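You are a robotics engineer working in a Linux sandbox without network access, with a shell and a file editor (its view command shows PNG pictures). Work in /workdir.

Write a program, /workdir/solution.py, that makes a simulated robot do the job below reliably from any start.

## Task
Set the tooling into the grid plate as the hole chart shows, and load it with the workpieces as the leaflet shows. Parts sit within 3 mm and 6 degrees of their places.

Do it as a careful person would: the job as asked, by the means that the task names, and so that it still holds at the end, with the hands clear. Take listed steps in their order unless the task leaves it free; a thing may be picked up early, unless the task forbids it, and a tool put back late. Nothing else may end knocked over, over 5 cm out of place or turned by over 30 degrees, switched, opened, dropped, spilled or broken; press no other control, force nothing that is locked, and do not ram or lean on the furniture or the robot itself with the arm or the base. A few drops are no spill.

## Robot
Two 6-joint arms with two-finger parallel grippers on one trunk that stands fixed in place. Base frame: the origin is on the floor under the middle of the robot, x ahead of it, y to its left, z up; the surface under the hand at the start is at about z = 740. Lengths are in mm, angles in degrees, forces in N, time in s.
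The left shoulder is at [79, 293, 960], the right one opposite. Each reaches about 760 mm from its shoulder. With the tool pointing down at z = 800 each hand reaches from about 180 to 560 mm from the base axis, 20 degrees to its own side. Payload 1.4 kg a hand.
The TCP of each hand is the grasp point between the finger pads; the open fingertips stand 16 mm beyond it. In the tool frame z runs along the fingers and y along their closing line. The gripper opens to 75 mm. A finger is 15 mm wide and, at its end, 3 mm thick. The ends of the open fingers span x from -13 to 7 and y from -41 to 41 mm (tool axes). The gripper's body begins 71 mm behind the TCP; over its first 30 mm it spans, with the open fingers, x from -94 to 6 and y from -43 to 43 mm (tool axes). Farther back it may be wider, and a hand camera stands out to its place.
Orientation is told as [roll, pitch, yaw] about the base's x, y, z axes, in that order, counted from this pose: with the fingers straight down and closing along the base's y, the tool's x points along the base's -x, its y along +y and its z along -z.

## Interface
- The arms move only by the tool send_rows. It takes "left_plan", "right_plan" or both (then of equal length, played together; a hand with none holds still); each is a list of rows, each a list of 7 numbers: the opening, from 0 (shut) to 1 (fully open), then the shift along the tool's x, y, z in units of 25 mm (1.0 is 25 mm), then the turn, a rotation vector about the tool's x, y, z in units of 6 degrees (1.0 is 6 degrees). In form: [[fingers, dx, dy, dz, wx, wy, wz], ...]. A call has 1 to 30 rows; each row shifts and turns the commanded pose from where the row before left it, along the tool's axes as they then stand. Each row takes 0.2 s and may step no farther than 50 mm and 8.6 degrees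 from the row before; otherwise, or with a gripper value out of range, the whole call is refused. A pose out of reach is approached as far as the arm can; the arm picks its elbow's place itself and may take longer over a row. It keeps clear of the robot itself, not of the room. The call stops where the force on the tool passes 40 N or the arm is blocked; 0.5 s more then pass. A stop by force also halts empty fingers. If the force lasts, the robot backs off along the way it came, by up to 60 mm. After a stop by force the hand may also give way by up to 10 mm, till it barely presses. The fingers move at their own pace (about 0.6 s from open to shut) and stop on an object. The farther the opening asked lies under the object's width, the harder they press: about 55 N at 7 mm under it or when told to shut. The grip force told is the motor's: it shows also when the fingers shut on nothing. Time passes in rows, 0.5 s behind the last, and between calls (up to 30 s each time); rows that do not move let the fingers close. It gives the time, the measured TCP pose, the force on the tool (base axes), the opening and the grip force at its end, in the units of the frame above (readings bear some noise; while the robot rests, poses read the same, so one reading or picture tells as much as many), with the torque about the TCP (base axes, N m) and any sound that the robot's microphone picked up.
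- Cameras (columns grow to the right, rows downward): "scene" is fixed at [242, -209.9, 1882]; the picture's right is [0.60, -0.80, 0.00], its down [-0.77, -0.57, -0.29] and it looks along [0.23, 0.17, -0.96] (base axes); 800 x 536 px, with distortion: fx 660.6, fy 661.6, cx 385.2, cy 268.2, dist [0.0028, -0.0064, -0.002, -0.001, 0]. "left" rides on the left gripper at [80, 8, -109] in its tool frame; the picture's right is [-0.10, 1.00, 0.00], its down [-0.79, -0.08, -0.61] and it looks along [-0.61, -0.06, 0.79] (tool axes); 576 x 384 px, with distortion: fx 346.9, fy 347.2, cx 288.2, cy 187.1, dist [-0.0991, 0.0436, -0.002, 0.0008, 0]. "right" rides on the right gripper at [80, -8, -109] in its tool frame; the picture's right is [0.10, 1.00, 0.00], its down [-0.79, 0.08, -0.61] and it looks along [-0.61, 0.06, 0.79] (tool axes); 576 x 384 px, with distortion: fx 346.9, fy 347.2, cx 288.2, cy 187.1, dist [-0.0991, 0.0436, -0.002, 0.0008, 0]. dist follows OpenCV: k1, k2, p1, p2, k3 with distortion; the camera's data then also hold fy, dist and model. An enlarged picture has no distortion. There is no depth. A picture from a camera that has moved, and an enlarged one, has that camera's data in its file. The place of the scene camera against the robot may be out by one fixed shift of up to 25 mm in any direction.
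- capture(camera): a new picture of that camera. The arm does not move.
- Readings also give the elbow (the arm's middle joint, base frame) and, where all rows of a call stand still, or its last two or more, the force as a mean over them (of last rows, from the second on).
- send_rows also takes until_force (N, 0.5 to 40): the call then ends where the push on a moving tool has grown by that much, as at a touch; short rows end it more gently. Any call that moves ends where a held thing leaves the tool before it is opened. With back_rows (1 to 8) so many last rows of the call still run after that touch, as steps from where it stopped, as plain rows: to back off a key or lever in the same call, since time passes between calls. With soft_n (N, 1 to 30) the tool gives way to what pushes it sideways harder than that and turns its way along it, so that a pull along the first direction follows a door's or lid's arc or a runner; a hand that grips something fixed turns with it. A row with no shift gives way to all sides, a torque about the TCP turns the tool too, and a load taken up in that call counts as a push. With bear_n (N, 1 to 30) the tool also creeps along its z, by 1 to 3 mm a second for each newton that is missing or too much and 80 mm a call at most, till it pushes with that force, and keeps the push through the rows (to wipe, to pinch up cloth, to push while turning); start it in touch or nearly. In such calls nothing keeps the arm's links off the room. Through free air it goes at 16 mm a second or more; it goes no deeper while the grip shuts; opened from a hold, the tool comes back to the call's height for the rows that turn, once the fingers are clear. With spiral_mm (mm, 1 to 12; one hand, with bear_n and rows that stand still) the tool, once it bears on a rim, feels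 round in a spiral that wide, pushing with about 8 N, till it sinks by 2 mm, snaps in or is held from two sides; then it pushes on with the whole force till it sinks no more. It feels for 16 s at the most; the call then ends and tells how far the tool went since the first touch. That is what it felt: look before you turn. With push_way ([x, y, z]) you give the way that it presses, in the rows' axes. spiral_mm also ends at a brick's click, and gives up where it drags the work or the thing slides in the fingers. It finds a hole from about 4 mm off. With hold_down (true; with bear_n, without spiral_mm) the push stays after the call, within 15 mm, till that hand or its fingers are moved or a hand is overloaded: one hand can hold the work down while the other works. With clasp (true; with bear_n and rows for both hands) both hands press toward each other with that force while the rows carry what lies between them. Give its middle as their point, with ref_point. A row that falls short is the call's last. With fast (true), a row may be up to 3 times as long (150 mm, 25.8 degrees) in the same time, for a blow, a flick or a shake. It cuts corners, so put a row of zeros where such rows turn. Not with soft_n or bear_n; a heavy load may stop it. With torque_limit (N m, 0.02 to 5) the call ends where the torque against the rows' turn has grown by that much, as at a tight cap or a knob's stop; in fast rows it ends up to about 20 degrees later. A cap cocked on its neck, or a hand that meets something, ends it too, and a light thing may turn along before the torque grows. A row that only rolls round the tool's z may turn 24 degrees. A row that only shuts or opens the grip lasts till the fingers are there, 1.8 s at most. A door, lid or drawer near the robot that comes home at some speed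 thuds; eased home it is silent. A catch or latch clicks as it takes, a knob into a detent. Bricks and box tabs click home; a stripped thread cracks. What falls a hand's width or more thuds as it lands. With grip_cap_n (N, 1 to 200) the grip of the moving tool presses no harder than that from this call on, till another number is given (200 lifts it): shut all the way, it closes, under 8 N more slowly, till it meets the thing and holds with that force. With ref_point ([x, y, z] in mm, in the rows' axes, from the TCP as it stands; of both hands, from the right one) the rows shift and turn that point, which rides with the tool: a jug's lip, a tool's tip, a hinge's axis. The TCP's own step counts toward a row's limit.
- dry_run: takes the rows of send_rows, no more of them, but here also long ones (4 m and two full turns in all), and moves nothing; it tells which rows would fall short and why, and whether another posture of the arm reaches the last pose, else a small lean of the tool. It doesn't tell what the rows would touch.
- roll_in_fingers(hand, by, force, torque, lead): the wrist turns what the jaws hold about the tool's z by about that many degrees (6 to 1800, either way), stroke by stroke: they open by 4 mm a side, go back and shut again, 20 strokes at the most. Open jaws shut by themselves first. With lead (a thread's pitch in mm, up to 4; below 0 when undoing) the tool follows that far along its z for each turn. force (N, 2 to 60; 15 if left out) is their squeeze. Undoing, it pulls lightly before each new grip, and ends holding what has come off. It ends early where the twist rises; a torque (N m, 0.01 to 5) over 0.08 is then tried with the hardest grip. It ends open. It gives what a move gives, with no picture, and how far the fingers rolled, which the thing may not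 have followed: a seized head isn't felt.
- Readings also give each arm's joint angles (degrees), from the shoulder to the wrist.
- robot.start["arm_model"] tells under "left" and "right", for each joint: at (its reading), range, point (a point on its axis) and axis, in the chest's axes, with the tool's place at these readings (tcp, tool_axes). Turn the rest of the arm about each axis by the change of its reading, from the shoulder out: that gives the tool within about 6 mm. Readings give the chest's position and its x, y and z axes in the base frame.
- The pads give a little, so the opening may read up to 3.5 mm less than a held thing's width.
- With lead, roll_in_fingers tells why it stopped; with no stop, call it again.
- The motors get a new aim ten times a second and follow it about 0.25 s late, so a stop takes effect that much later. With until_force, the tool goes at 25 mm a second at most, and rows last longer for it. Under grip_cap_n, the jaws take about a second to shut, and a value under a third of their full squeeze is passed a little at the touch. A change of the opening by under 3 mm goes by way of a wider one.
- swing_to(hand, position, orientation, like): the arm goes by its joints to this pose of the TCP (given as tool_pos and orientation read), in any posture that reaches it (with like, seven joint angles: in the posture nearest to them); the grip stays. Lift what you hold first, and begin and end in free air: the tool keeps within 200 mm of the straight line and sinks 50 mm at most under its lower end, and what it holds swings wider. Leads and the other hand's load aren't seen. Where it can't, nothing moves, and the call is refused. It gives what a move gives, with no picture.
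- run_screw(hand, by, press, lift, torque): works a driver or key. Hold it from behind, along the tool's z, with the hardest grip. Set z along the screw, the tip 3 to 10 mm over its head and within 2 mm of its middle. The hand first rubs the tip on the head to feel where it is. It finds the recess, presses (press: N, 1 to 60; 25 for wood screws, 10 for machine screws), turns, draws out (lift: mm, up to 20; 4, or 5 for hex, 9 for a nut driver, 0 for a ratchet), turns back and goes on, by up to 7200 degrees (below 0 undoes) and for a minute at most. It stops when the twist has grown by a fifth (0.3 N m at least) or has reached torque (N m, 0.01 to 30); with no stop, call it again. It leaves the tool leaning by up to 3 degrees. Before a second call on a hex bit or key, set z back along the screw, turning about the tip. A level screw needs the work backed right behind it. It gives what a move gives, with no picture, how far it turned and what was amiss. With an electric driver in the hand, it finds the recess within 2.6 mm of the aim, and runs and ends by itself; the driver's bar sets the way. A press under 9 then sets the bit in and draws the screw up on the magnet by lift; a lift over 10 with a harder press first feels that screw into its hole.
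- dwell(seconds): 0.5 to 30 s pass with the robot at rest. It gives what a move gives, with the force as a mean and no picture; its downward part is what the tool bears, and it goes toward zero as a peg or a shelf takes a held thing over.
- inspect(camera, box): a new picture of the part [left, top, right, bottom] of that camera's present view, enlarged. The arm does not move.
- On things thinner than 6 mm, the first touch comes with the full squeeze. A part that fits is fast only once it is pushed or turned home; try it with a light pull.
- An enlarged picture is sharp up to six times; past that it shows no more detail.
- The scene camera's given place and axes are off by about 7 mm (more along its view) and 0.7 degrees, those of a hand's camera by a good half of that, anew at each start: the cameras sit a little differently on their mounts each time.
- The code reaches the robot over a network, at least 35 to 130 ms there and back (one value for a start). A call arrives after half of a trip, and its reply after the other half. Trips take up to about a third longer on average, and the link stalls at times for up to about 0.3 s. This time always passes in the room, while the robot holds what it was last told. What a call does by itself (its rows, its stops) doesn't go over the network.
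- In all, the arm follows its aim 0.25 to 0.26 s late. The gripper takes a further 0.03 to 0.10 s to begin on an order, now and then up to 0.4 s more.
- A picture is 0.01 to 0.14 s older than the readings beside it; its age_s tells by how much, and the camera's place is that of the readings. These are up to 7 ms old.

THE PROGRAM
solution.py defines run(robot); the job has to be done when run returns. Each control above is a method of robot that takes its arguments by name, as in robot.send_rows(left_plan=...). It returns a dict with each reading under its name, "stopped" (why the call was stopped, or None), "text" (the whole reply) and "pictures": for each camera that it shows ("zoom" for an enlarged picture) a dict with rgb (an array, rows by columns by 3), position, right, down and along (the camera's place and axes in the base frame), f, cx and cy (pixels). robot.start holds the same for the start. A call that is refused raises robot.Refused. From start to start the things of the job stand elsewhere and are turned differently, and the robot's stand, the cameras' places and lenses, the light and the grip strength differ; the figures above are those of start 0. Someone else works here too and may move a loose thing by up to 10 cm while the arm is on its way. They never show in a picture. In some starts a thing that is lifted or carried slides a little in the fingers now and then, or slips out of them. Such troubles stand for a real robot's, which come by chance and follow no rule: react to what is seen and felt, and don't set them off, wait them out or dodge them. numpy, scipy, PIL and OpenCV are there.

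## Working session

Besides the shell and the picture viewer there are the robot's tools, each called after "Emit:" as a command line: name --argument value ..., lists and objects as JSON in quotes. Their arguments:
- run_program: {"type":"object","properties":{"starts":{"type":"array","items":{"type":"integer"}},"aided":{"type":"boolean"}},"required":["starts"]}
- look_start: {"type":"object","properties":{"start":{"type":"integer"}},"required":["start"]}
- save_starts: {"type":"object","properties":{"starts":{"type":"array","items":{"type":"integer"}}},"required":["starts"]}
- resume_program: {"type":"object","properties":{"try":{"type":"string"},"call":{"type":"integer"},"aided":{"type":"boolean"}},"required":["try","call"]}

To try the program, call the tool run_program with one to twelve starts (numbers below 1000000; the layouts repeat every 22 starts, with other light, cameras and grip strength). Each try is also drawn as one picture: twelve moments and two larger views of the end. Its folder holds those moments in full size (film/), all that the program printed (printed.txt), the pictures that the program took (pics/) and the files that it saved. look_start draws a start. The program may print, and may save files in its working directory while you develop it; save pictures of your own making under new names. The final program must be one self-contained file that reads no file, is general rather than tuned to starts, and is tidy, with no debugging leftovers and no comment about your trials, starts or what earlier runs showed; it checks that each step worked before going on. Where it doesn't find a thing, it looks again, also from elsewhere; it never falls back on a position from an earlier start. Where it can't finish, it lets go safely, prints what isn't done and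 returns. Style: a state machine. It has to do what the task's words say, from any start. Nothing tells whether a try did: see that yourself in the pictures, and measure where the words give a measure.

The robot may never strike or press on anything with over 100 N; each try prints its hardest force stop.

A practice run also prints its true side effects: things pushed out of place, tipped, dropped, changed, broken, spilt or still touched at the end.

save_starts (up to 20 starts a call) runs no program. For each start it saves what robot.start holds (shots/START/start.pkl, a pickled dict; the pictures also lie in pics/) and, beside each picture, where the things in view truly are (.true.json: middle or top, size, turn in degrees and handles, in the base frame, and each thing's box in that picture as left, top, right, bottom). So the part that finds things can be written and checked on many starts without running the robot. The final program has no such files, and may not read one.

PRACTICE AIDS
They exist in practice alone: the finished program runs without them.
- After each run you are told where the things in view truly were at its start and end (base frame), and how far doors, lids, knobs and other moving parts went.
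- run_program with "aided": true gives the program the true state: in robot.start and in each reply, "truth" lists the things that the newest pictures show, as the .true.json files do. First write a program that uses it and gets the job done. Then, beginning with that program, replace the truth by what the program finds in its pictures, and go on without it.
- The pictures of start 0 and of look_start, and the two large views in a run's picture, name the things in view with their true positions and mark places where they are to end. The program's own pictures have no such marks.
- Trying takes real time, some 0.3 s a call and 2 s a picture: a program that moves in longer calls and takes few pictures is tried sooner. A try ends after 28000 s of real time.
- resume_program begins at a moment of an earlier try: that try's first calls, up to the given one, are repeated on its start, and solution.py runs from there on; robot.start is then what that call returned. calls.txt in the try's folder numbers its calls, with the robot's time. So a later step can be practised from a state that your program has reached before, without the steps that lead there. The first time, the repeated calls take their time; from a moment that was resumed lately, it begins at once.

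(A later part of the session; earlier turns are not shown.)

```bash
cd /workdir && cat src/f_space.py src/g_plan.py src/j_job.py
```

```text
from d_fit import *  # dev
from e_arm import *  # dev
# ------------------------------------------------------------------- free space


def hand_balls():
    """Balls that fill a hand, as rows of x, y, z, radius and the finger's side (or 0)."""
    balls, levels = [], [-54, -30, -11, 16]
    for z in (14.6, 11, 7, 2, -4, -11, -19, -28, -38, -50):
        radius, back = np.interp(z, levels, [12.5, 7.5, 3.8, 1.4]), np.interp(z, levels, [-94, -48, -29.5, -5])
        count = 1 + int(np.ceil((6.8 - back - 2 * radius) / (5 + radius)))
        balls += [[x, side * radius, z, radius, side] for side in (-1, 1)
                  for x in np.linspace(back + 1.2 * radius, 6.8 - radius, count)]
    balls += [[x, y, -77, 15, 0] for x in (-82, -57, -31, -6) for y in (-30, 0, 30)]
    balls += [[-44, 0, z, 32, 0] for z in (-105, -140, -172)]
    balls += [[x, 0, -122, 9, 0] for x in (5, 25, 45, 65)]
    balls = np.array(balls + [[-85, 0, -95, 16, 0], [87, -8, -118, 19, 0], [87, 8, -118, 19, 0]], float)
    balls[:, 3] += 0.03 * norm(balls[:, :3] - 14 * EZ)
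    return balls


HAND_BALLS = hand_balls()


def placed_balls(T, points, radius):
    points = apply(T, points)
    return np.concatenate([points, np.broadcast_to(radius, points.shape[:-1])[..., None]], -1)


def hand_at(tool, opening):
    return placed_balls(tool, HAND_BALLS[:, :3] + HAND_BALLS[:, 4:] * opening / 2 * EY, HAND_BALLS[:, 3])


def links_at(arm, q):
    """Balls around the arm's links, from the wrist to the shoulder."""
    _, p, axes = chain(q + arm.model.zeros)
    shoulder, elbow, wrist, hand = (p[..., k, :] for k in range(1, 5))
    points = [hand + 62 * axes[..., 4, :], wrist + 35 * axes[..., 4, :], *np.linspace(wrist, elbow, 6),
              *np.linspace(elbow, shoulder, 6)[1:-1]]
    return placed_balls(arm.model.base, np.stack(points, -2), np.repeat([46, 55], [4, 8]))


def gaps_to(bodies, balls, cap):
    """Each ball's distance, up to cap, from the table and from the (shape, pose) bodies."""
    flat = np.ascontiguousarray(balls.reshape(-1, 4).T, np.float32)
    low, high = flat[:3] - flat[3], flat[:2] + flat[3]
    gaps = np.minimum(low[2], cap)
    for shape, T in bodies:
        corners = apply(T, shape.corners)
        first, last = (corners.min(0) - cap).tolist(), (corners.max(0) + cap).tolist()
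        near = np.flatnonzero((low[2] < last[2]) & (low[0] < last[0]) & (low[1] < last[1])
                              & (high[0] > first[0]) & (high[1] > first[1]))
        if len(near):
            local = (flat[:3, near].T - T[:3, 3]) @ T[:3, :3]
            gaps[near] = np.minimum(gaps[near], shape.distances(local).min(1) - flat[3, near])
    return gaps.reshape(balls.shape[:-1])


def gap_between(balls, others):
    """The least distance between two sets of balls."""
    a, b = balls[..., :3], np.swapaxes(others[..., :3], -1, -2)
    squares = (a * a).sum(-1, keepdims=True) - 2 * a @ b + (b * b).sum(-2, keepdims=True)
    return (np.sqrt(abs(squares)) - balls[..., 3:] - others[..., None, :, 3]).min((-1, -2))


def clearance(arm, q, opening, bodies, cap=25.0, load=None, other=None):
    """The room around an arm in postures q; load is a held (shape, pose in the hand)."""
    tool, links = arm.model.tool(q), links_at(arm, q)
    hand = hand_at(tool, opening)
    balls = [hand, links]
    if load is not None:
        points = load[0].edges[::len(load[0].edges) // 60, :3]
        balls.append(placed_balls(tool @ load[1], points, 1.0))
    balls = np.concatenate(balls, -2)
    room = gaps_to(bodies, balls, cap).min(-1)
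    room = np.where(gap_between(hand[..., -3:, :], links) > 0, room, -1.0)
    if other is not None:
        obstacle = np.vstack([hand_at(other.tool, other.opening)[::-2], links_at(other, other.q)])
        room = np.minimum(room, gap_between(balls, obstacle) - 12)
    return room


def route(arm, goal, bodies, load=None):
    """Waypoints that take the arm to the posture goal clear of everything, or None."""
    start = arm.commanded
    ends = arm.model.tool(np.array([start, goal]))

    def room(q):
        return clearance(arm, q, arm.opening, bodies, load=load, other=arm.rig.other(arm))

    def shortfall(a, b):
        line = np.linspace(a, b, int(3 + (abs(b - a) * [2, 2, 2, 1, 1, 1]).max() / 3))
        marks = HAND_BALLS[[0, -1], :3]
        gone = norm(apply(arm.model.tool(line), marks)[:, None] - apply(ends, marks)).min(-1)
        return (np.minimum((at_ends + 0.12 * gone).min(1), 20) - room(line)).max()

    def vias(q, T):
        above = arm.model.angles(shifted(T, np.outer([45, 100], EZ)))
        lifted = q - np.outer([0, 7, 16, 30], [0, 1, 0, 0, 0, 0])
        folded = [[q[0], *arm.parked[1:4], *q[4:] * share] for share in (1, 0)]
        options = np.vstack([lifted, above, folded, [q[0], 0, -10, -40, 0, 0]])
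        return [via for via in options if (via == q).all() or joint_room(via) > -1]

    def length(*postures):
        return sum((abs(b - a) * [1.5, 1.5, 1.2, 1, 1, 0.8]).max() for a, b in itertools.pairwise(postures))

    at_ends = np.minimum(room(np.array([start, goal])), 10) - 1.5
    first = [(via, shortfall(start, via)) for via in vias(start, ends[0])]
    last = [(via, shortfall(via, goal)) for via in vias(goal, ends[1])]
    for tolerance in (0, 7):
        pairs = [(a, b) for a, short_a in first for b, short_b in last if max(short_a, short_b) <= tolerance]
        for a, b in sorted(pairs, key=lambda pair: length(start, *pair, goal)):
            if shortfall(a, b) <= tolerance:
                return [q for before, q in itertools.pairwise([start, a, b, goal]) if (q != before).any()] or [goal]
    return None
from f_space import *  # dev
# ------------------------------------------------------------ grasps and plans

# Where on the pads (tool frame) a part may be pinched, and what that costs.
PINCHES = [((-1, 0, 9), 0.0), ((-2.5, 0, 12.5), 0.8), ((3, 0, 12.5), 0.8)]
EDGE_PINCHES = PINCHES + [((1, 0, 14.8), 2.0), ((5.4, 0, 14.8), 2.5), ((-3.3, 0, 14.8), 2.5)]
ROUND = rz(np.arange(0, 360, 15))
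HALF_TURNS = rz(np.array([0, 180]))
UPRIGHT, LYING = np.eye(3), ry(90)
HOVER = 32.0


def both_ways_up(symmetries):
    return np.concatenate([symmetries, rx(180) @ symmetries])


class Kind:
    """A kind of part: its shape, its symmetries, how it can rest and how it can be held.

    Holds are (place, closing axis, width, cost); they and the ends of the pins are given
    in the coordinates that the shape was given in.  A part is set down in one of its rests
    and may also be found in one of its leans.
    """

    def __init__(self, name, shape, symmetries, holds, rests, leans, pins=(), pinches=PINCHES):
        self.name, self.shape, self.symmetries, self.round = name, shape, symmetries, len(symmetries) > 4
        self.rests, self.leans, self.pins = rests, [*rests, *leans], np.reshape(pins, (-1, 3)) - shape.middle
        grasps = []
        for (place, axis, width, cost), (pinch, extra) in itertools.product(holds, pinches):
            tools = (pose(turn_onto(EY, axis) @ ry(np.arange(0, 360, 6)), place - shape.middle)
                     @ pose(p=-np.array(pinch)))
            balls = hand_at(tools, width + 10)
            free = (shape.distances(balls[..., :3]).min(-1) > balls[..., 3]).all(-1)
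            grasps += [(tool, width, cost + extra) for tool in tools[free]]
        self.grasps, self.widths, self.costs = map(np.array, zip(*grasps))

    def held_as(self, in_hand, width):
        """This kind with no other grasp than the given one."""
        kind = copy.copy(self)
        kind.grasps, kind.widths, kind.costs = inverse(in_hand)[None], np.array([width]), np.zeros(1)
        return kind

    def squared(self, T):
        """The same pose with a round part spun about its axis until its y is level."""
        axis = T[:3, 2]
        if not self.round or abs(axis[2]) > 0.995:
            return T
        y = unit(np.cross(EZ, axis))
        return pose(np.column_stack([np.cross(y, axis), y, axis]), T[:3, 3])

    def nearest_twin(self, T, like):
        """Of the poses that look the same as T, the one turned least from like."""
        twins = T[:3, :3] @ self.symmetries
        R = twins[np.argmax(np.sum(twins * like[:3, :3], (1, 2)))]
        return pose(turn_onto(like[:3, 2], R[:, 2]) @ like[:3, :3] if self.round else R, T[:3, 3])


KINDS = {kind.name: kind for kind in [
    Kind("vee block", VEE, HALF_TURNS,
         [((0, 0, 20.5), EY, 20, 0), ((0, 0, 25), EX, 66, 1.5), ((0, 0, 31), EX, 66, 2)]
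         + [((side * x, 0, z), EY, 20, cost) for side in (-1, 1) for x, z, cost in ((20, 25, 0.4), (26, 30, 2))],
         [UPRIGHT, rx(90)], rx([45, 180]), [(-25, 0, 0), (25, 0, 0)]),
    Kind("stud", STUD, ROUND, [((0, 0, 18.5), EY, 13, 0), ((0, 0, 22), EY, 13, 0.2), ((0, 0, 13), EY, 13, 2)],
         [UPRIGHT, LYING], ry([45]), [(0, 0, 0)]),
    Kind("mandrel", MANDREL, ROUND, [((0, 0, 17), EY, 30, 0), ((0, 0, 29.5), EY, 20, 0.5)],
         [UPRIGHT], ry([42, 80, 115, 180]), [(0, 0, 0)]),
    Kind("knob nest", NEST, HALF_TURNS, [((0, y, 19), EX, 38, abs(y) / 40) for y in (0, -22, 22, -44, 44)],
         [UPRIGHT, LYING], ry([32, 180]), [(0, -37.5, 0), (0, 37.5, 0)]),
    Kind("shaft", SHAFT, both_ways_up(ROUND),
         [((0, 0, 0), EY, 24, 0), ((0, 0, 15), EY, 24, 0.5), ((0, 0, 34), EY, 16, 2), ((0, 0, 50), EY, 16, 3)],
         [LYING], ry([80])),
    Kind("nameplate", NAMEPLATE, both_ways_up(HALF_TURNS),
         [((0, y, 1.5), ry(slant) @ EX, 40, y / 30 + abs(slant) / 5) for y in (0, 14, 36)
          for slant in (0, -6, 6, -12, 12)], [UPRIGHT], [rx(12), ry(25)], pinches=EDGE_PINCHES),
    *[Kind(f"{colour} ring", shape, both_ways_up(ROUND), [((0, 0, 7), EY, 36, 0), ((0, 0, 11), EY, 36, 0.2)],
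           [UPRIGHT], ry([30, 60, 90])) for colour, shape in RINGS.items()],
    *[Kind(f"{colour} knob", shape, ROUND,
           [((0, 0, 10), EY, 24, 0), ((0, 0, 15.5), EY, 24, 0.2), ((0, 0, 10), EZ, 20, 0.5)],
           [UPRIGHT, LYING], ry([40, 140, 180])) for colour, shape in KNOBS.items()]]}


def upward(tool):
    """The steepest way up that keeps to the plane of the fingers."""
    closing = tool[..., :3, 1]
    return unit(EZ - closing * closing[..., 2:])


class Station:
    """A pose of a part, with the cost for each arm of holding it there in each grasp.

    The costs are first reckoned from reach alone; check adds the surroundings.  A seat
    guides its part, and a loose part may be gripped askew: the jaws turn it as they close.
    """

    def __init__(self, kind, T, arms, cost=0.0, seat=False, askew=False):
        self.kind, self.T, self.arms, self.cost, self.seat, self.checked = kind, kind.squared(T), arms, cost, seat, False
        twins, choices = self.T @ pose(kind.symmetries), []
        for twist in np.column_stack(grid(range(-30, 31, 15), 0, range(-30, 31, 15))):
            if norm(twist) <= 35 * askew:
                grasps = kind.grasps @ pose(turn(twist), 12 * EZ) @ pose(p=-12 * EZ)
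                vertical = np.einsum("si,gij->sgj", twins[:, 2, :3], grasps[:, :3, :3])
                twin, grasp = np.nonzero((vertical[..., 2] < -0.35) & (abs(vertical[..., 1]) < 0.75))
                tools = twins[twin] @ grasps[grasp]
                keep = apply(tools, HAND_BALLS[-1, :3])[:, 2] > HAND_BALLS[-1, 3]
                tools, grasp = tools[keep], grasp[keep]
                options = np.array([self.reach_cost(arm, tools) + kind.costs[grasp] + norm(twist) / 6 for arm in arms])
                opening = np.minimum(kind.widths[grasp] + 11 + 0.4 * norm(twist), FULL_OPENING)
                keep = np.isfinite(options).any(0)
                choices.append((tools[keep], grasp[keep], opening[keep], options.T[keep]))
        self.tools, self.grasp, self.openings, options = map(np.concatenate, zip(*choices))
        self.options = options.T.copy()
        self.sum_up()

    @staticmethod
    def reach_cost(arm, tools):
        q, above = (arm.model.angles(shifted(tools, lift * EZ)) for lift in (0, HOVER))
        room = np.minimum(joint_room(q), joint_room(above) + 2)
        cost = (np.maximum(-15 - q[:, 2], 0) / 20) ** 2 + (np.maximum(-46 - q[:, 2], 0) / 4) ** 2
        cost += np.maximum(8 - room, 0) / 8 + norm(q[:, 4:] / [90, 200]) ** 2
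        return np.where(room > 2, cost + 8 * tools[:, 2, 1] ** 2 + 1 + tools[:, 2, 2], np.inf)

    def sum_up(self):
        self.costs = np.full((len(self.arms), len(self.kind.grasps)), np.inf)
        for costs, options in zip(self.costs, self.options):
            np.minimum.at(costs, self.grasp, options)

    def check(self, bodies):
        for arm, options in zip(self.arms, self.options):
            possible = np.flatnonzero(np.isfinite(options))
            for chosen in np.split(possible, range(0, len(possible), 2000))[1:]:
                tools, opening = shifted(self.tools[chosen], 2 * self.seat * EZ), self.openings[chosen, None, None]
                shut = hand_at(tools, self.kind.widths[self.grasp[chosen], None, None])[:, :60]
                room = np.minimum(clearance(arm, arm.model.angles(tools), opening, bodies, 4),
                                  gaps_to(bodies, shut, 4).min(-1))
                around = gaps_to([(self.kind.shape, self.T)], hand_at(tools, opening)[:, :60], 4).min(-1)
                options[chosen] += np.where((room > 0) & (around > 1.5), (4 - room) ** 2 / 8, np.inf)
        self.checked = True
        self.sum_up()

    def choice(self, arm, grasp):
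        """The best tool pose for a grasp, and how far the fingers open around it."""
        best = np.argmin(np.where(self.grasp == grasp, self.options[self.arms.index(arm)], np.inf))
        return self.tools[best], self.openings[best]


def cheapest_legs(stations, bodies, most=4):
    """The cheapest way to carry a part from the first station to the last, and its cost.

    Each leg is (arm, grasp, from station, to station).
    """
    while True:
        costs = np.array([station.costs.ravel() for station in stations])
        stay = np.array([station.cost for station in stations])
        reached, ways = np.where(np.arange(len(stations)) == 0, 0, np.inf), [[]] * len(stations)
        for _ in range(most):
            picking = reached[:, None] + costs
            total = picking.min(0) + costs + stay[:, None]
            holds = total.argmin(1)
            better = total.min(1) < reached
            ways = [ways[source] + [(hold, source, k)] if better[k] else ways[k]
                    for k, (hold, source) in enumerate(zip(holds, picking.argmin(0)[holds]))]
            reached = np.minimum(reached, total.min(1))
        unchecked = {k for _, *ends in ways[-1] for k in ends if not stations[k].checked}
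        for k in unchecked:
            stations[k].check(bodies)
        if not unchecked:
            count = len(stations[0].kind.grasps)
            return reached[-1], [(stations[0].arms[hold // count], hold % count, stations[a], stations[b])
                                 for hold, a, b in ways[-1]]
from i_find import *  # dev
# ---------------------------------------------------------------------- the job


def over(height, *holes):
    """The point at a height over the plate, midway between holes that are named as on the chart."""
    return np.mean([HOLES[9 * (int(hole[1]) - 1) + "ABCDEFGHJ".index(hole[0])] for hole in holes], 0) + height * EZ


class Place:
    """Where a part of some kind belongs, with its lowest point at the given one."""

    def __init__(self, name, point, R=UPRIGHT):
        self.kind, self.part = KINDS[name], None
        self.T = resting(self.kind.shape, R, point)


def resting(shape, R, point):
    return pose(R, point - (shape.corners @ R[2]).min() * EZ)


def leaflet():
    """The steps in their order; the places of one step may be filled in any order."""
    return [[Place("vee block", over(-PIN, *holes)) for holes in (("A5", "A7"), ("D5", "D7"))],
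            [Place("stud", over(-PIN, hole)) for hole in ("A3", "D3", "A2", "D2")],
            [Place("mandrel", over(-PIN, hole)) for hole in ("J6", "F5")],
            [Place("knob nest", over(-PIN, "F2", "J2"))],
            [Place("shaft", over(11.3, "A6", "D6"), rx(90))],
            [Place("nameplate", over(16, "A2", "D3"))],
            [Place("black ring", over(12, "J6")), Place("brass ring", over(12, "F5"))],
            [Place(f"{colour} knob", over(6, "F2", "J2") + y * EY) for colour, y in zip(KNOBS, (35, 0, -35))]]


def free_spots(cell, part):
    """Spots on the mat, far apart and with room around them, where a part may be set down."""
    points = cell.table_points(20)
    edges = np.vstack([apply(T, shape.edges[:, :3]) for shape, T in cell.things(part)])
    room = cKDTree(edges[:, :2]).query(points[:, :2])[0] * (cell.ground(points) == 0)
    reach = np.array([norm(points[:, :2] - arm.model.base[:2, 3]) for arm in cell.arms])
    ahead = apply(inverse(cell.trunk), points)[:, 0]
    inland = np.minimum(points - cell.mat.min(0), cell.mat.max(0) - points)[:, :2].min(1)
    worth = np.minimum(room - part.kind.shape.radius, 45) - reach.max(0) / 25
    usable = (room > part.kind.shape.radius + 12) & (ahead > 250) & (inland > 70) & (reach.min(0) < 600)
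    spots = []
    for point in points[usable][np.argsort(-worth[usable])]:
        if all(norm(point - spot) > 90 for spot in spots):
            spots.append(point)
    return spots[:14]


def stations_on_mat(cell, part):
    kind = part.kind
    for spot, rest in itertools.product(free_spots(cell, part), kind.rests):
        upright = rest is UPRIGHT
        span = 1 if upright and kind.round else 180 if upright or kind.name == "shaft" else 360
        for R in rz(np.arange(0, span, 22.5)) @ rest:
            yield Station(kind, resting(kind.shape, R, spot), cell.arms, 7 if upright and len(kind.pins) else 4)


def stations_in_plate(cell, part):
    kind = part.kind
    others = [other.body for other in cell.parts if other is not part]
    if len(kind.pins) == 1:
        for hole in HOLES[(HOLES[:, 0] % 75 == 0) & (HOLES[:, 1] % 50 == 0)]:
            if gaps_to(others, np.append(hole + 10 * EZ, 0)[None], 30)[0] > kind.shape.half[0] + 10:
                yield Station(kind, resting(kind.shape, UPRIGHT, hole - PIN * EZ), cell.arms, 4, seat=True)


def plan(cell, part, goal, effort):
    """Cost and legs for bringing a part to its goal; with more effort by detours, then also gripped askew."""
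    stations = [Station(part.kind, part.T, cell.arms, askew=effort > 1), Station(part.kind, goal, cell.arms, seat=True)]
    if effort:
        stations[1:1] = [*stations_on_mat(cell, part), *stations_in_plate(cell, part)]
    return cheapest_legs(stations, cell.obstacles(part))
```

```bash
cd /workdir && cat src/h_cell.py src/i_find.py
```

```text
from g_plan import *  # dev
# ---------------------------------------------------- the table and looking at it

CLUTTER = Shape([("black", slab(3000, 3000, 0, 55))], spacing=500)
TRUNK = Shape([("black", slab(160, 160, 0, 700))], spacing=100)


def standing(shape, x=0.0, y=0.0, yaw=0.0):
    """A body whose own coordinates have their origin on the table at x, y."""
    return shape, pose(rz(yaw), [x, y, 0]) @ pose(p=shape.middle)


class Part:
    """A part of the job, where it was last seen."""

    def __init__(self, kind, T):
        self.kind, self.T, self.failures = kind, T, 0

    @property
    def body(self):
        return self.kind.shape, self.T


class Cell:
    """What is known of the table, and the arms' travel and looks over it."""

    def __init__(self, robot):
        self.rig, self.random = Rig(robot), np.random.default_rng(0)
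        self.arms = list(self.rig.arms.values())
        self.fixtures, self.parts, self.greys, self.tints = {}, [], {}, {}
        self.mat = slab(880, 1360, 0, 0)

    @property
    def trunk(self):
        left, right = (arm.model.base[:3, 3] * [1, 1, 0] for arm in self.arms)
        return pose(rz(heading(left - right) - 90), (left + right) / 2) @ pose(p=-self.arms[0].origin * EX)

    def things(self, without=None):
        return list(self.fixtures.values()) + [part.body for part in self.parts if part is not without]

    def ground(self, points):
        """Height of the table, the plate or a tray under each point."""
        heights = np.zeros(points.shape[:-1])
        for shape, T in list(self.fixtures.values())[:3]:
            over = (abs(apply(inverse(T), points)[..., :2]) < shape.half[:2]).all(-1)
            heights = np.where(over, shape.pieces[0][:, 2].max() + T[2, 3], heights)
        return heights

    def robot_bodies(self):
        return [(shape, self.trunk @ T) for shape, T in (standing(PLATFORM, 40), standing(TRUNK))]

    def obstacles(self, without=None):
        return self.things(without) + self.robot_bodies()

    def go(self, arm, q, without=None, load=None, wary=False):
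        """Travel to a posture; a wary arm keeps above anything that might lie about unseen."""
        waypoints = route(arm, q, self.obstacles(without) + wary * [standing(CLUTTER)], load)
        if waypoints is None:
            raise Stopped("there is no free way")
        arm.move(*waypoints, speed=25.0 if load else 40.0)

    def park(self, arm):
        if abs(arm.commanded - arm.parked).max() > 3:
            self.go(arm, arm.parked, wary=True)

    def take_post(self, arm, q):
        """Bring a hand's camera to rest in a posture; tells whether it got there."""
        self.park(self.rig.other(arm))
        arm.grip = FULL_OPENING
        try:
            self.go(arm, q, wary=True)
        except Stopped as stop:
            print("post", stop, q)  # dev
            arm.anchor()
            return False
        return True

    def posts(self, arm, tools, margin):
        """Of the tool poses, the postures that are within reach and clear, and their indices."""
        q = arm.model.angles(tools)
        chosen = np.flatnonzero((joint_room(q) > 2) & (q[:, 2] > -50) & (abs(q[:, 0]) < 75))
        room = clearance(arm, q[chosen], FULL_OPENING, self.obstacles() + [standing(CLUTTER)], margin)
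        return q[chosen[room >= margin]], chosen[room >= margin]

    def views_for_plate(self):
        """Pictures that may show the plate: from the scene camera first, then from the hands."""
        for half, y in itertools.product((200, 140), (0, 150, -150, 280, -280)):
            yield self.rig.look("scene", slab(1.5 * half, 2 * half, 0, PLATE_TOP, at=(550, y)))
        for y, x in itertools.product((120, -120, 300, -300), range(440, 700, 40)):
            arm, target = self.arms[y < 0], np.array([x, y, PLATE_TOP])
            tools = looking_at(arm, target, heading(target - arm.model.base[:3, 3]), np.arange(65, 35, -5), 480)
            postures = self.posts(arm, tools[tools[:, 0, 3] < 440], 40)[0]
            if len(postures) and self.take_post(arm, postures[0]):
                yield self.rig.look(arm.side)

    def find_plate(self):
        """Move the frame of reference onto the plate."""
        for view in self.views_for_plate():
            given = view.T
            if locate_by_lattice(view, trusted=False):
                middle, yaw = view.project(PLATE_TOP * EZ), heading((given @ inverse(view.T))[:3, 0])
                view.T = given
                self.rig.move_frame(inverse(pose(rz(yaw), view.at_height(middle, PLATE_TOP) * [1, 1, 0])))
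                self.fixtures = {"plate": standing(PLATE), "tool tray": standing(TOOL_TRAY, 0, 272),
                                 "work tray": standing(WORK_TRAY, 0, -272),
                                 "chart": standing(CARD, 115, 230), "leaflet": standing(CARD, 115, -230)}
                return True
        return False

    def calibrate(self, arm, wanted=12):
        """Look at the plate from postures that differ as much as possible."""
        azimuth, elevation, distance, lift, roll = grid(range(-110, 111, 10), range(35, 76, 10),
                                                        (200, 260, 320, 400, 480), (5, 14), (-30, 0, 30))
        visited, greys = [], []
        while len(arm.model.samples) < wanted and len(visited) < 2 * wanted:
            known = len(arm.model.samples)
            tools = looking_at(arm, PLATE_TOP * EZ, azimuth, elevation, distance, lift, roll)
            if known < 2:
                tools = tools[(distance >= 320) & (lift > 10) & (roll == 0)]
            q = self.posts(arm, tools, 45 if known < 4 else 25)[0]
            novelty = (norm((q[:, None] - visited) * [1.5, 1, 1, 1, 1, 0.7]).min(1) if visited
                       else -norm(q[:, 4:]))
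            visited.append(q[np.argmax(novelty)])
            if self.take_post(arm, visited[-1]):
                view = self.rig.look(arm.side, HOLES, 50 if known < 4 else 20)
                measured = locate_by_lattice(view, trusted=known >= 4)
                if measured:
                    arm.model.learn(arm.q + arm.slack, *measured)
                    greys.append(plate_colour(view))
                    self.greys[arm.side] = np.median(greys, 0)
        print("calibrated", len(arm.model.samples), len(visited))  # dev
        return len(arm.model.samples) >= wanted * 2 // 3

    def table_points(self, step):
        """Points of the table where a part could lie within reach."""
        low, high = self.mat.min(0), self.mat.max(0)
        x, y = grid(np.arange(low[0], 210, step), np.arange(low[1], high[1], step))
        points = np.column_stack([x, y, 0 * x])
        reach = np.min([norm(points[:, :2] - arm.model.base[:2, 3]) for arm in self.arms], 0)
        return points[(apply(inverse(self.trunk), points)[:, 0] > 190) & (reach < 760)]

    def survey(self, points):
        """Pictures that show each of the points from several sides."""
        options = []
        for arm in self.arms:
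            bearing, reach, height, skew, elevation = grid(range(-70, 71, 14), (170, 260, 350, 440),
                                                           (290, 400), (-45, 0, 45), (55, 68, 81))
            bearing += self.random.uniform(-7, 7)
            eyes = (arm.model.base[:3, 3] * [1, 1, 0] + rz(bearing)[..., 0] * reach[:, None]
                    + height[:, None] * EZ)
            tools = looking_at(arm, eyes, bearing + skew, elevation, 0, 16)
            options += [(arm, q) for q in self.posts(arm, tools, 30)[0]]
        cameras = np.array([arm.model.tool(q) @ arm.model.mount for arm, q in options])
        local, sight = apply(inverse(cameras), points), cameras[:, None, :3, 3] - points
        flat = local[..., :2] / np.maximum(local[..., 2:], 1)
        worth = (abs(flat[..., 0]) < 0.78) & (abs(flat[..., 1] + 0.31) < 0.19) & (unit(sight)[..., 2] > 0.66)
        worth = worth * np.minimum(420 / norm(sight), 1) ** 2
        worth /= worth.max(0) + 1e-9
        need, chosen = np.ones(len(points)), []
        while len(chosen) < 40 and (worth @ need).max() > 0.005 * len(points):
            best = np.argmax(worth @ need)
            chosen.append(options[best])
            need = np.maximum(need * (1 - 0.5 * worth[best]) - 0.1 * worth[best], 0)
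            worth *= np.where(worth[best] > 0, np.minimum(angle_between(sight, sight[best]) / 25, 1), 1)
        views = []
        for arm, q in sorted(chosen, key=lambda option: (option[0].sign, option[0].sign * option[1][0])):
            if self.take_post(arm, q):
                views += [self.rig.inspect(arm.side, box) for box in ([0, 0, 0.52, 0.52], [0.48, 0, 1, 0.52])]
        return views
from h_cell import *  # dev
# ---------------------------------------------------------------- finding things

# A tint is (log red/green, log blue/green), counted from the plate's grey.
TINTS = {"red": (1.1, -0.1), "orange": (0.52, -0.92), "brass": (0.12, -0.72), "blue": (-0.5, 0.6),
         "green": (-0.88, -0.54)}
COLOURS = [*TINTS, "black", "steel"]
SURE = 0.58
BLACK, STEEL, BARE, GREY, HIDDEN = range(len(TINTS), len(TINTS) + 5)


def cover(view, size, pieces, scale=0.5, origin=(0, 0), grow=0):
    """A mask of where convex pieces show in a scaled picture that begins at origin."""
    mask = np.zeros(size, np.uint8)
    for points in pieces:
        pixels = (view.project(points[view.depth(points) > 15]) - origin) * scale
        if len(pixels) > 2:
            cv2.fillConvexPoly(mask, cv2.convexHull(pixels.round().astype(np.int32)), 1)
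    return widened(mask, grow)


def widened(mask, pixels):
    disc = cv2.getStructuringElement(cv2.MORPH_ELLIPSE, (2 * abs(pixels) + 1,) * 2)
    return (cv2.dilate if pixels > 0 else cv2.erode)(mask.astype(np.uint8), disc) > 0


def opened(mask, pixels):
    return widened(widened(mask, -pixels), pixels)


def pieces_of(*bodies):
    return [apply(T, points) for shape, T in bodies for points in shape.pieces]


def pick(image, pixels, outside):
    """The image's values at the nearest pixels."""
    x, y = np.moveaxis(pixels.round().astype(int), -1, 0)
    inside = (x >= 0) & (y >= 0) & (x < image.shape[1]) & (y < image.shape[0])
    return np.where(inside, image[y * inside, x * inside], outside)


class Finder:
    """Sorts the pixels of some views by colour and explains them with shapes."""

    def __init__(self, cell, views):
        self.cell, self.views, self.labels = cell, views, {}
        self.trace = []  # dev

    def tint_and_light(self, view, colours=None):
        colours = cv2.pyrDown(view.rgb) if colours is None else colours
        colours = (colours.astype(np.float32) + 3) / (self.cell.greys[view.camera] + 3)
        return np.log(colours[..., ::2] / colours[..., 1:2]), colours.max(-1)

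    def tints_at(self, points):
        """The tint of each point in each view; not a number where the view doesn't show it."""
        tints = []
        for view in self.views:
            pixels = view.project(points)
            tint = self.tint_and_light(view, view.sample(pixels, 2))[0]
            hand = cover(view, view.size[::-1] // 2, pieces_of(*view.own_hand), grow=6)
            tints.append(np.where(pick(hand, pixels / 2, True)[..., None], np.nan, tint).astype(np.float16))
        return np.array(tints)

    def find_fixtures(self):
        """Learn the tints and the extent of the mat, and where the trays and cards stand."""
        cell, step = self.cell, 5
        x, y = np.meshgrid(np.arange(-460, 300, step), np.arange(-760, 760, step))
        points = np.stack([x, y, 0 * x], -1)
        tints = self.tints_at(points)
        cell.tints = {name: np.nanmedian(tints[:, area].reshape(-1, 2).astype(float), 0) for name, area in (
            ("mat", (abs(x + 190) < 60) & (abs(y) < 500)), ("tray", (abs(x) < 60) & (abs(abs(y) - 272) < 70)))}
        seen = np.isfinite(tints[..., 0]).sum(0) + 1e-3
        mat = sum(norm(tint - cell.tints["mat"]) < 0.06 for tint in tints) / seen
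        beyond = np.append(y[(mat > 0.7).sum(1) < 8, 0], [-760, 760])
        front = x[0, np.argmax((mat > 0.7).sum(0) > 30)]
        cell.mat = np.column_stack(grid(np.linspace(front + 15, 300, 30), np.linspace(
            beyond[beyond < 0].max() + 20, beyond[beyond > 0].min() - 20, 60), 0))
        white = sum(norm(tint - cell.tints["tray"]) < 0.1 for tint in tints) / seen - mat
        for name, (shape, T) in list(cell.fixtures.items())[1:]:
            foot = shape.edges[shape.edges[:, 2] + shape.middle[2] < 0.5, :3] + shape.middle
            inward = EX if shape is CARD else -unit(foot)
            dx, dy, yaw = grid(*((range(-30, 130, 4), range(-80, 81, 8), range(-16, 17)) if shape is CARD
                                 else (range(-48, 49, 4), range(-48, 49, 4), range(-10, 11, 2))))
            poses = pose(rz(yaw), apply(T, -shape.middle) + np.column_stack([dx, dy, 0 * dx]))
            score = sum(np.sign(depth) * pick(white, (apply(poses, (foot + depth * inward)[::2]) - points[0, 0])[..., :2] / step,
                                              0).sum(1) for depth in (-14, -5, 5, 14))
            T = poses[np.argmax(score)] @ pose(p=shape.middle)
            fit = Fit(shape, T, spread_of(8, 8, 0.01, 0.01, 0.01, 2), self.views, reaches=(12, 6, 3))
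            cell.fixtures[name] = shape, fit.T

    def label(self, view):
        """What each pixel of the halved picture shows."""
        cell, (tint, light) = self.cell, self.tint_and_light(view)

        def shows(pieces, grow=0):
            return cover(view, light.shape, pieces, grow=grow)

        plate, tool_tray, work_tray, *others = pieces_of(*cell.fixtures.values())
        top = shows([piece[piece[:, 2] > 10] for piece in (tool_tray, work_tray)], -2)
        field = shows([slab(165, 215, PLATE_TOP, PLATE_TOP)]) & ~shows(HOLES[:, None] + circle(5.5, 0, count=8), 1)
        on_plate, mat = shows([plate], 2), ~shows([plate, tool_tray, work_tray], 2)
        shine = np.minimum(light / np.where(mat, 0.72, 1.05), 1.1).astype(np.float32)
        light = light / cv2.morphologyEx(shine, cv2.MORPH_CLOSE, np.ones((int(45 * view.f / view.eye[2]) | 1,) * 2))
        off_mat = norm(tint - cell.tints["mat"]) > np.maximum(0.6 * norm(tint), 0.09)
        off_tray = cv2.blur(tint - cell.tints["tray"], (3, 3)) @ unit(-cell.tints["tray"]) > 0.04
        off_plate = opened(abs(light - cv2.medianBlur((light * 100).astype(np.uint8), 31) / 100) > 0.15, 2)
        black = (light < 0.24) | (light < 0.54) & np.where(top, off_tray, off_mat)
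        black = np.where(on_plate, opened(black, int(2.4 * view.f / view.eye[2] + 1)), opened(black, 1))
        steel = mat & off_mat | top & off_tray | field & off_plate
        labels = np.select([black, steel, mat | top | field], [BLACK, STEEL, BARE], GREY)
        gaps = norm(tint[..., None, :] - np.array([*TINTS.values(), 1.6 * cell.tints["mat"], (0.05, -0.1)], np.float32))
        labels = np.where((gaps.argmin(-1) < len(TINTS)) & (light > 0.2), gaps.argmin(-1), labels)
        foreign = shows(others + pieces_of(*view.own_hand), 2) | mat & ~shows([cell.mat])
        foreign |= shows([apply(T, shape.edges[:, :3]) for shape, T in cell.robot_bodies()], 4)
        self.labels[view] = np.where(foreign & (labels >= BLACK) | shows(others[2:]), HIDDEN, labels).astype(np.uint8)

    def explain(self, body):
        for view, labels in self.labels.items():
            labels[cover(view, labels.shape, pieces_of(body), grow=2)] = HIDDEN

    def warm_points(self, points, colours):
        """For each colour, the points where most of the views show it."""
        seen = np.array([pick(labels, view.project(points) / 2, np.uint8(HIDDEN))
                         for view, labels in self.labels.items()])
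        voters = {colour: (seen < (GREY if colour == STEEL else HIDDEN)).sum(0) for colour in colours}
        return [points[2 * (seen == colour).sum(0) > np.maximum(voters[colour], 2)] for colour in colours]

    def best_views(self, point, most=6):
        """The views that show the point best, from different sides."""
        views, around = list(self.labels), point + np.vstack([circle(8, 0, count=8), circle(30, 0, count=8)])
        sights = np.array([view.eye - point for view in views])
        worth = np.array([(pick(self.labels[view], view.project(around) / 2, HIDDEN) != HIDDEN).mean() ** 2 * view.f
                          for view in views]) / norm(sights)
        chosen = []
        while len(chosen) < most and worth.max() > 0.05:
            chosen.append(views[worth.argmax()])
            worth *= np.minimum(angle_between(sights, sights[worth.argmax()]) / 30, 1)
        return chosen

    def guesses(self, kind, votes, point):
        """For each way that a kind may lean, the pose near point that gets most votes, with these."""
        reach = kind.shape.radius + 4
        patches = [Patch(view, image, point, reach, 20) for view, image in votes.items()]
        steps = np.linspace(-0.8, 0.8, 27) * reach
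        places = np.column_stack(grid(point[0] + steps, point[1] + steps, np.arange(1, 52, 2.5)))
        spots = [patch.spots(places) for patch in patches]
        ground = self.cell.ground(places)
        for lean in kind.leans:
            bottom = places[:, 2] + (kind.shape.corners @ lean[2]).min()
            afloat = np.where(bottom > -3, 0.5 * bottom + 4 * np.minimum(abs(bottom), abs(bottom - ground)), np.inf)
            span = 1 if kind.round and abs(lean[2, 2]) > 0.999 else 360
            options = []
            for R in rz(np.arange(0, span, 12 if kind.shape.radius > 35 else 30)) @ lean:
                score = np.mean([patch.scores(kind.shape, R)[spot] for patch, spot in zip(patches, spots)], 0) - afloat
                options.append((score.max(), kind, pose(R, places[score.argmax()])))
            yield max(options, key=lambda option: option[0])

    def match(self, kinds, colour, point, views):
        """The kind and the fit that best explain a colour around a point, and their votes."""
        worth = np.full(HIDDEN + 1, -0.2, np.float32)
        worth[[STEEL, BARE, GREY, HIDDEN, colour]] = (0, -0.18, -0.03, 0, 1) if colour == STEEL else (0.2, -1, -0.7, 0, 1)
        votes = {view: worth[self.labels[view]] for view in views}
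        for view, image in votes.items():
            before = point + unit((view.eye - point) * [1, 1, 0]) * 25
            if self.cell.ground(before) > self.cell.ground(point):
                screen = min(pieces_of(*self.cell.fixtures.values())[:3], key=lambda piece: norm(piece.mean(0) - before))
                image[cover(view, image.shape, [screen]) & (image < 0)] = 0
        guesses = [guess for kind in kinds for guess in self.guesses(kind, votes, point)]
        patches = [Patch(view, image, point, 60, 50) for view, image in votes.items()]
        top, results = max(score for score, _, _ in guesses), []
        for attempt in range(6):
            for score, kind, T in guesses:
                if score > top - 0.3 * abs(top) - 60:
                    T = shifted(T, self.cell.random.normal(0, 3.5 * min(attempt, 1), 3))
                    fit = Fit(kind.shape, T, spread_of(4, 4, 4, 8, 8, 8), views, self.cell.things(),
                              (9, 5, 2.5, 1.2)[1 - attempt % 2:])
                    results.append((kind, fit, np.mean([patch.score(kind.shape, fit.T) for patch in patches])))
            if max(fit.support for _, fit, _ in results) > SURE + 0.05:
                break
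        top = max(score for _, _, score in results)
        self.last = results  # dev
        return max(results, key=lambda result: result[1].support + 0.4 * result[2] / (abs(top) + 150))

    def find(self, kinds, points):
        """Parts of the given kinds above the given points of the table, the surest first."""
        for view in self.views:
            self.label(view)
        for part in self.cell.parts:
            self.explain(part.body)
        found, colours = [], sorted({COLOURS.index(kind.shape.colour) for kind in kinds})
        space = np.vstack([points + z * EZ for z in range(7, 50, 9)])
        for colour, warm in zip(colours, self.warm_points(space, colours)):
            alike = [kind for kind in kinds if kind.shape.colour == COLOURS[colour]]
            for _ in range(2 + 2 * len(alike)):
                warm = self.warm_points(warm, [colour])[0]
                near = max(cKDTree(warm).query_ball_point(warm, 16), key=len, default=[])
                if not alike or len(near) < (5 if colour == STEEL else 30):
                    break
                point = warm[near].mean(0)
                warm = warm[norm(warm - point) > 9]
                views = self.best_views(point)
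                if len(views) < 2:
                    continue
                kind, fit, score = self.match(list(dict.fromkeys(alike)), colour, point, views)
                self.trace.append((point, len(near), score, kind, fit, self.last))  # dev
                if fit.support > 0.3 and score > (20 if colour == STEEL else 150):
                    found.append((fit.support, Part(kind, fit.T)))
                    self.explain((kind.shape, fit.T))
                    if fit.support > SURE:
                        alike.remove(kind)
        return [part for _, part in sorted(found, key=lambda entry: -entry[0])]


class Patch:
    """A view's votes in a square around a point, scaled so that reach mm are half pixels."""

    def __init__(self, view, votes, point, reach, half):
        self.view, self.point, self.half, self.area = view, point, half, (reach / half) ** 2
        self.scale, self.middle = view.depth(point) / view.f * half / reach, view.project(point)
        warp = np.column_stack([2 * self.scale * np.eye(2), 2 * half - self.middle * self.scale])
        self.votes = cv2.warpAffine(votes, warp, (4 * half + 1,) * 2) * self.area

    def mask(self, shape, T, half):
        return cover(self.view, (2 * half + 1,) * 2, pieces_of((shape, T)), self.scale,
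                     self.middle - half / self.scale)

    def score(self, shape, T):
        return self.votes[self.mask(shape, T, 2 * self.half)].sum()

    def scores(self, shape, R):
        """The score of a turned shape for each of its shifts across the patch."""
        mask = self.mask(shape, pose(R, self.point), self.half)
        return cv2.matchTemplate(self.votes.astype(np.float32), mask.astype(np.float32), cv2.TM_CCORR).ravel()

    def spots(self, places):
        """Which of these scores belong to the given places."""
        shifts = ((self.view.project(places) - self.middle) * self.scale).round().astype(int)
        return (np.clip(shifts, -self.half, self.half) + self.half) @ [1, 2 * self.half + 1]
```

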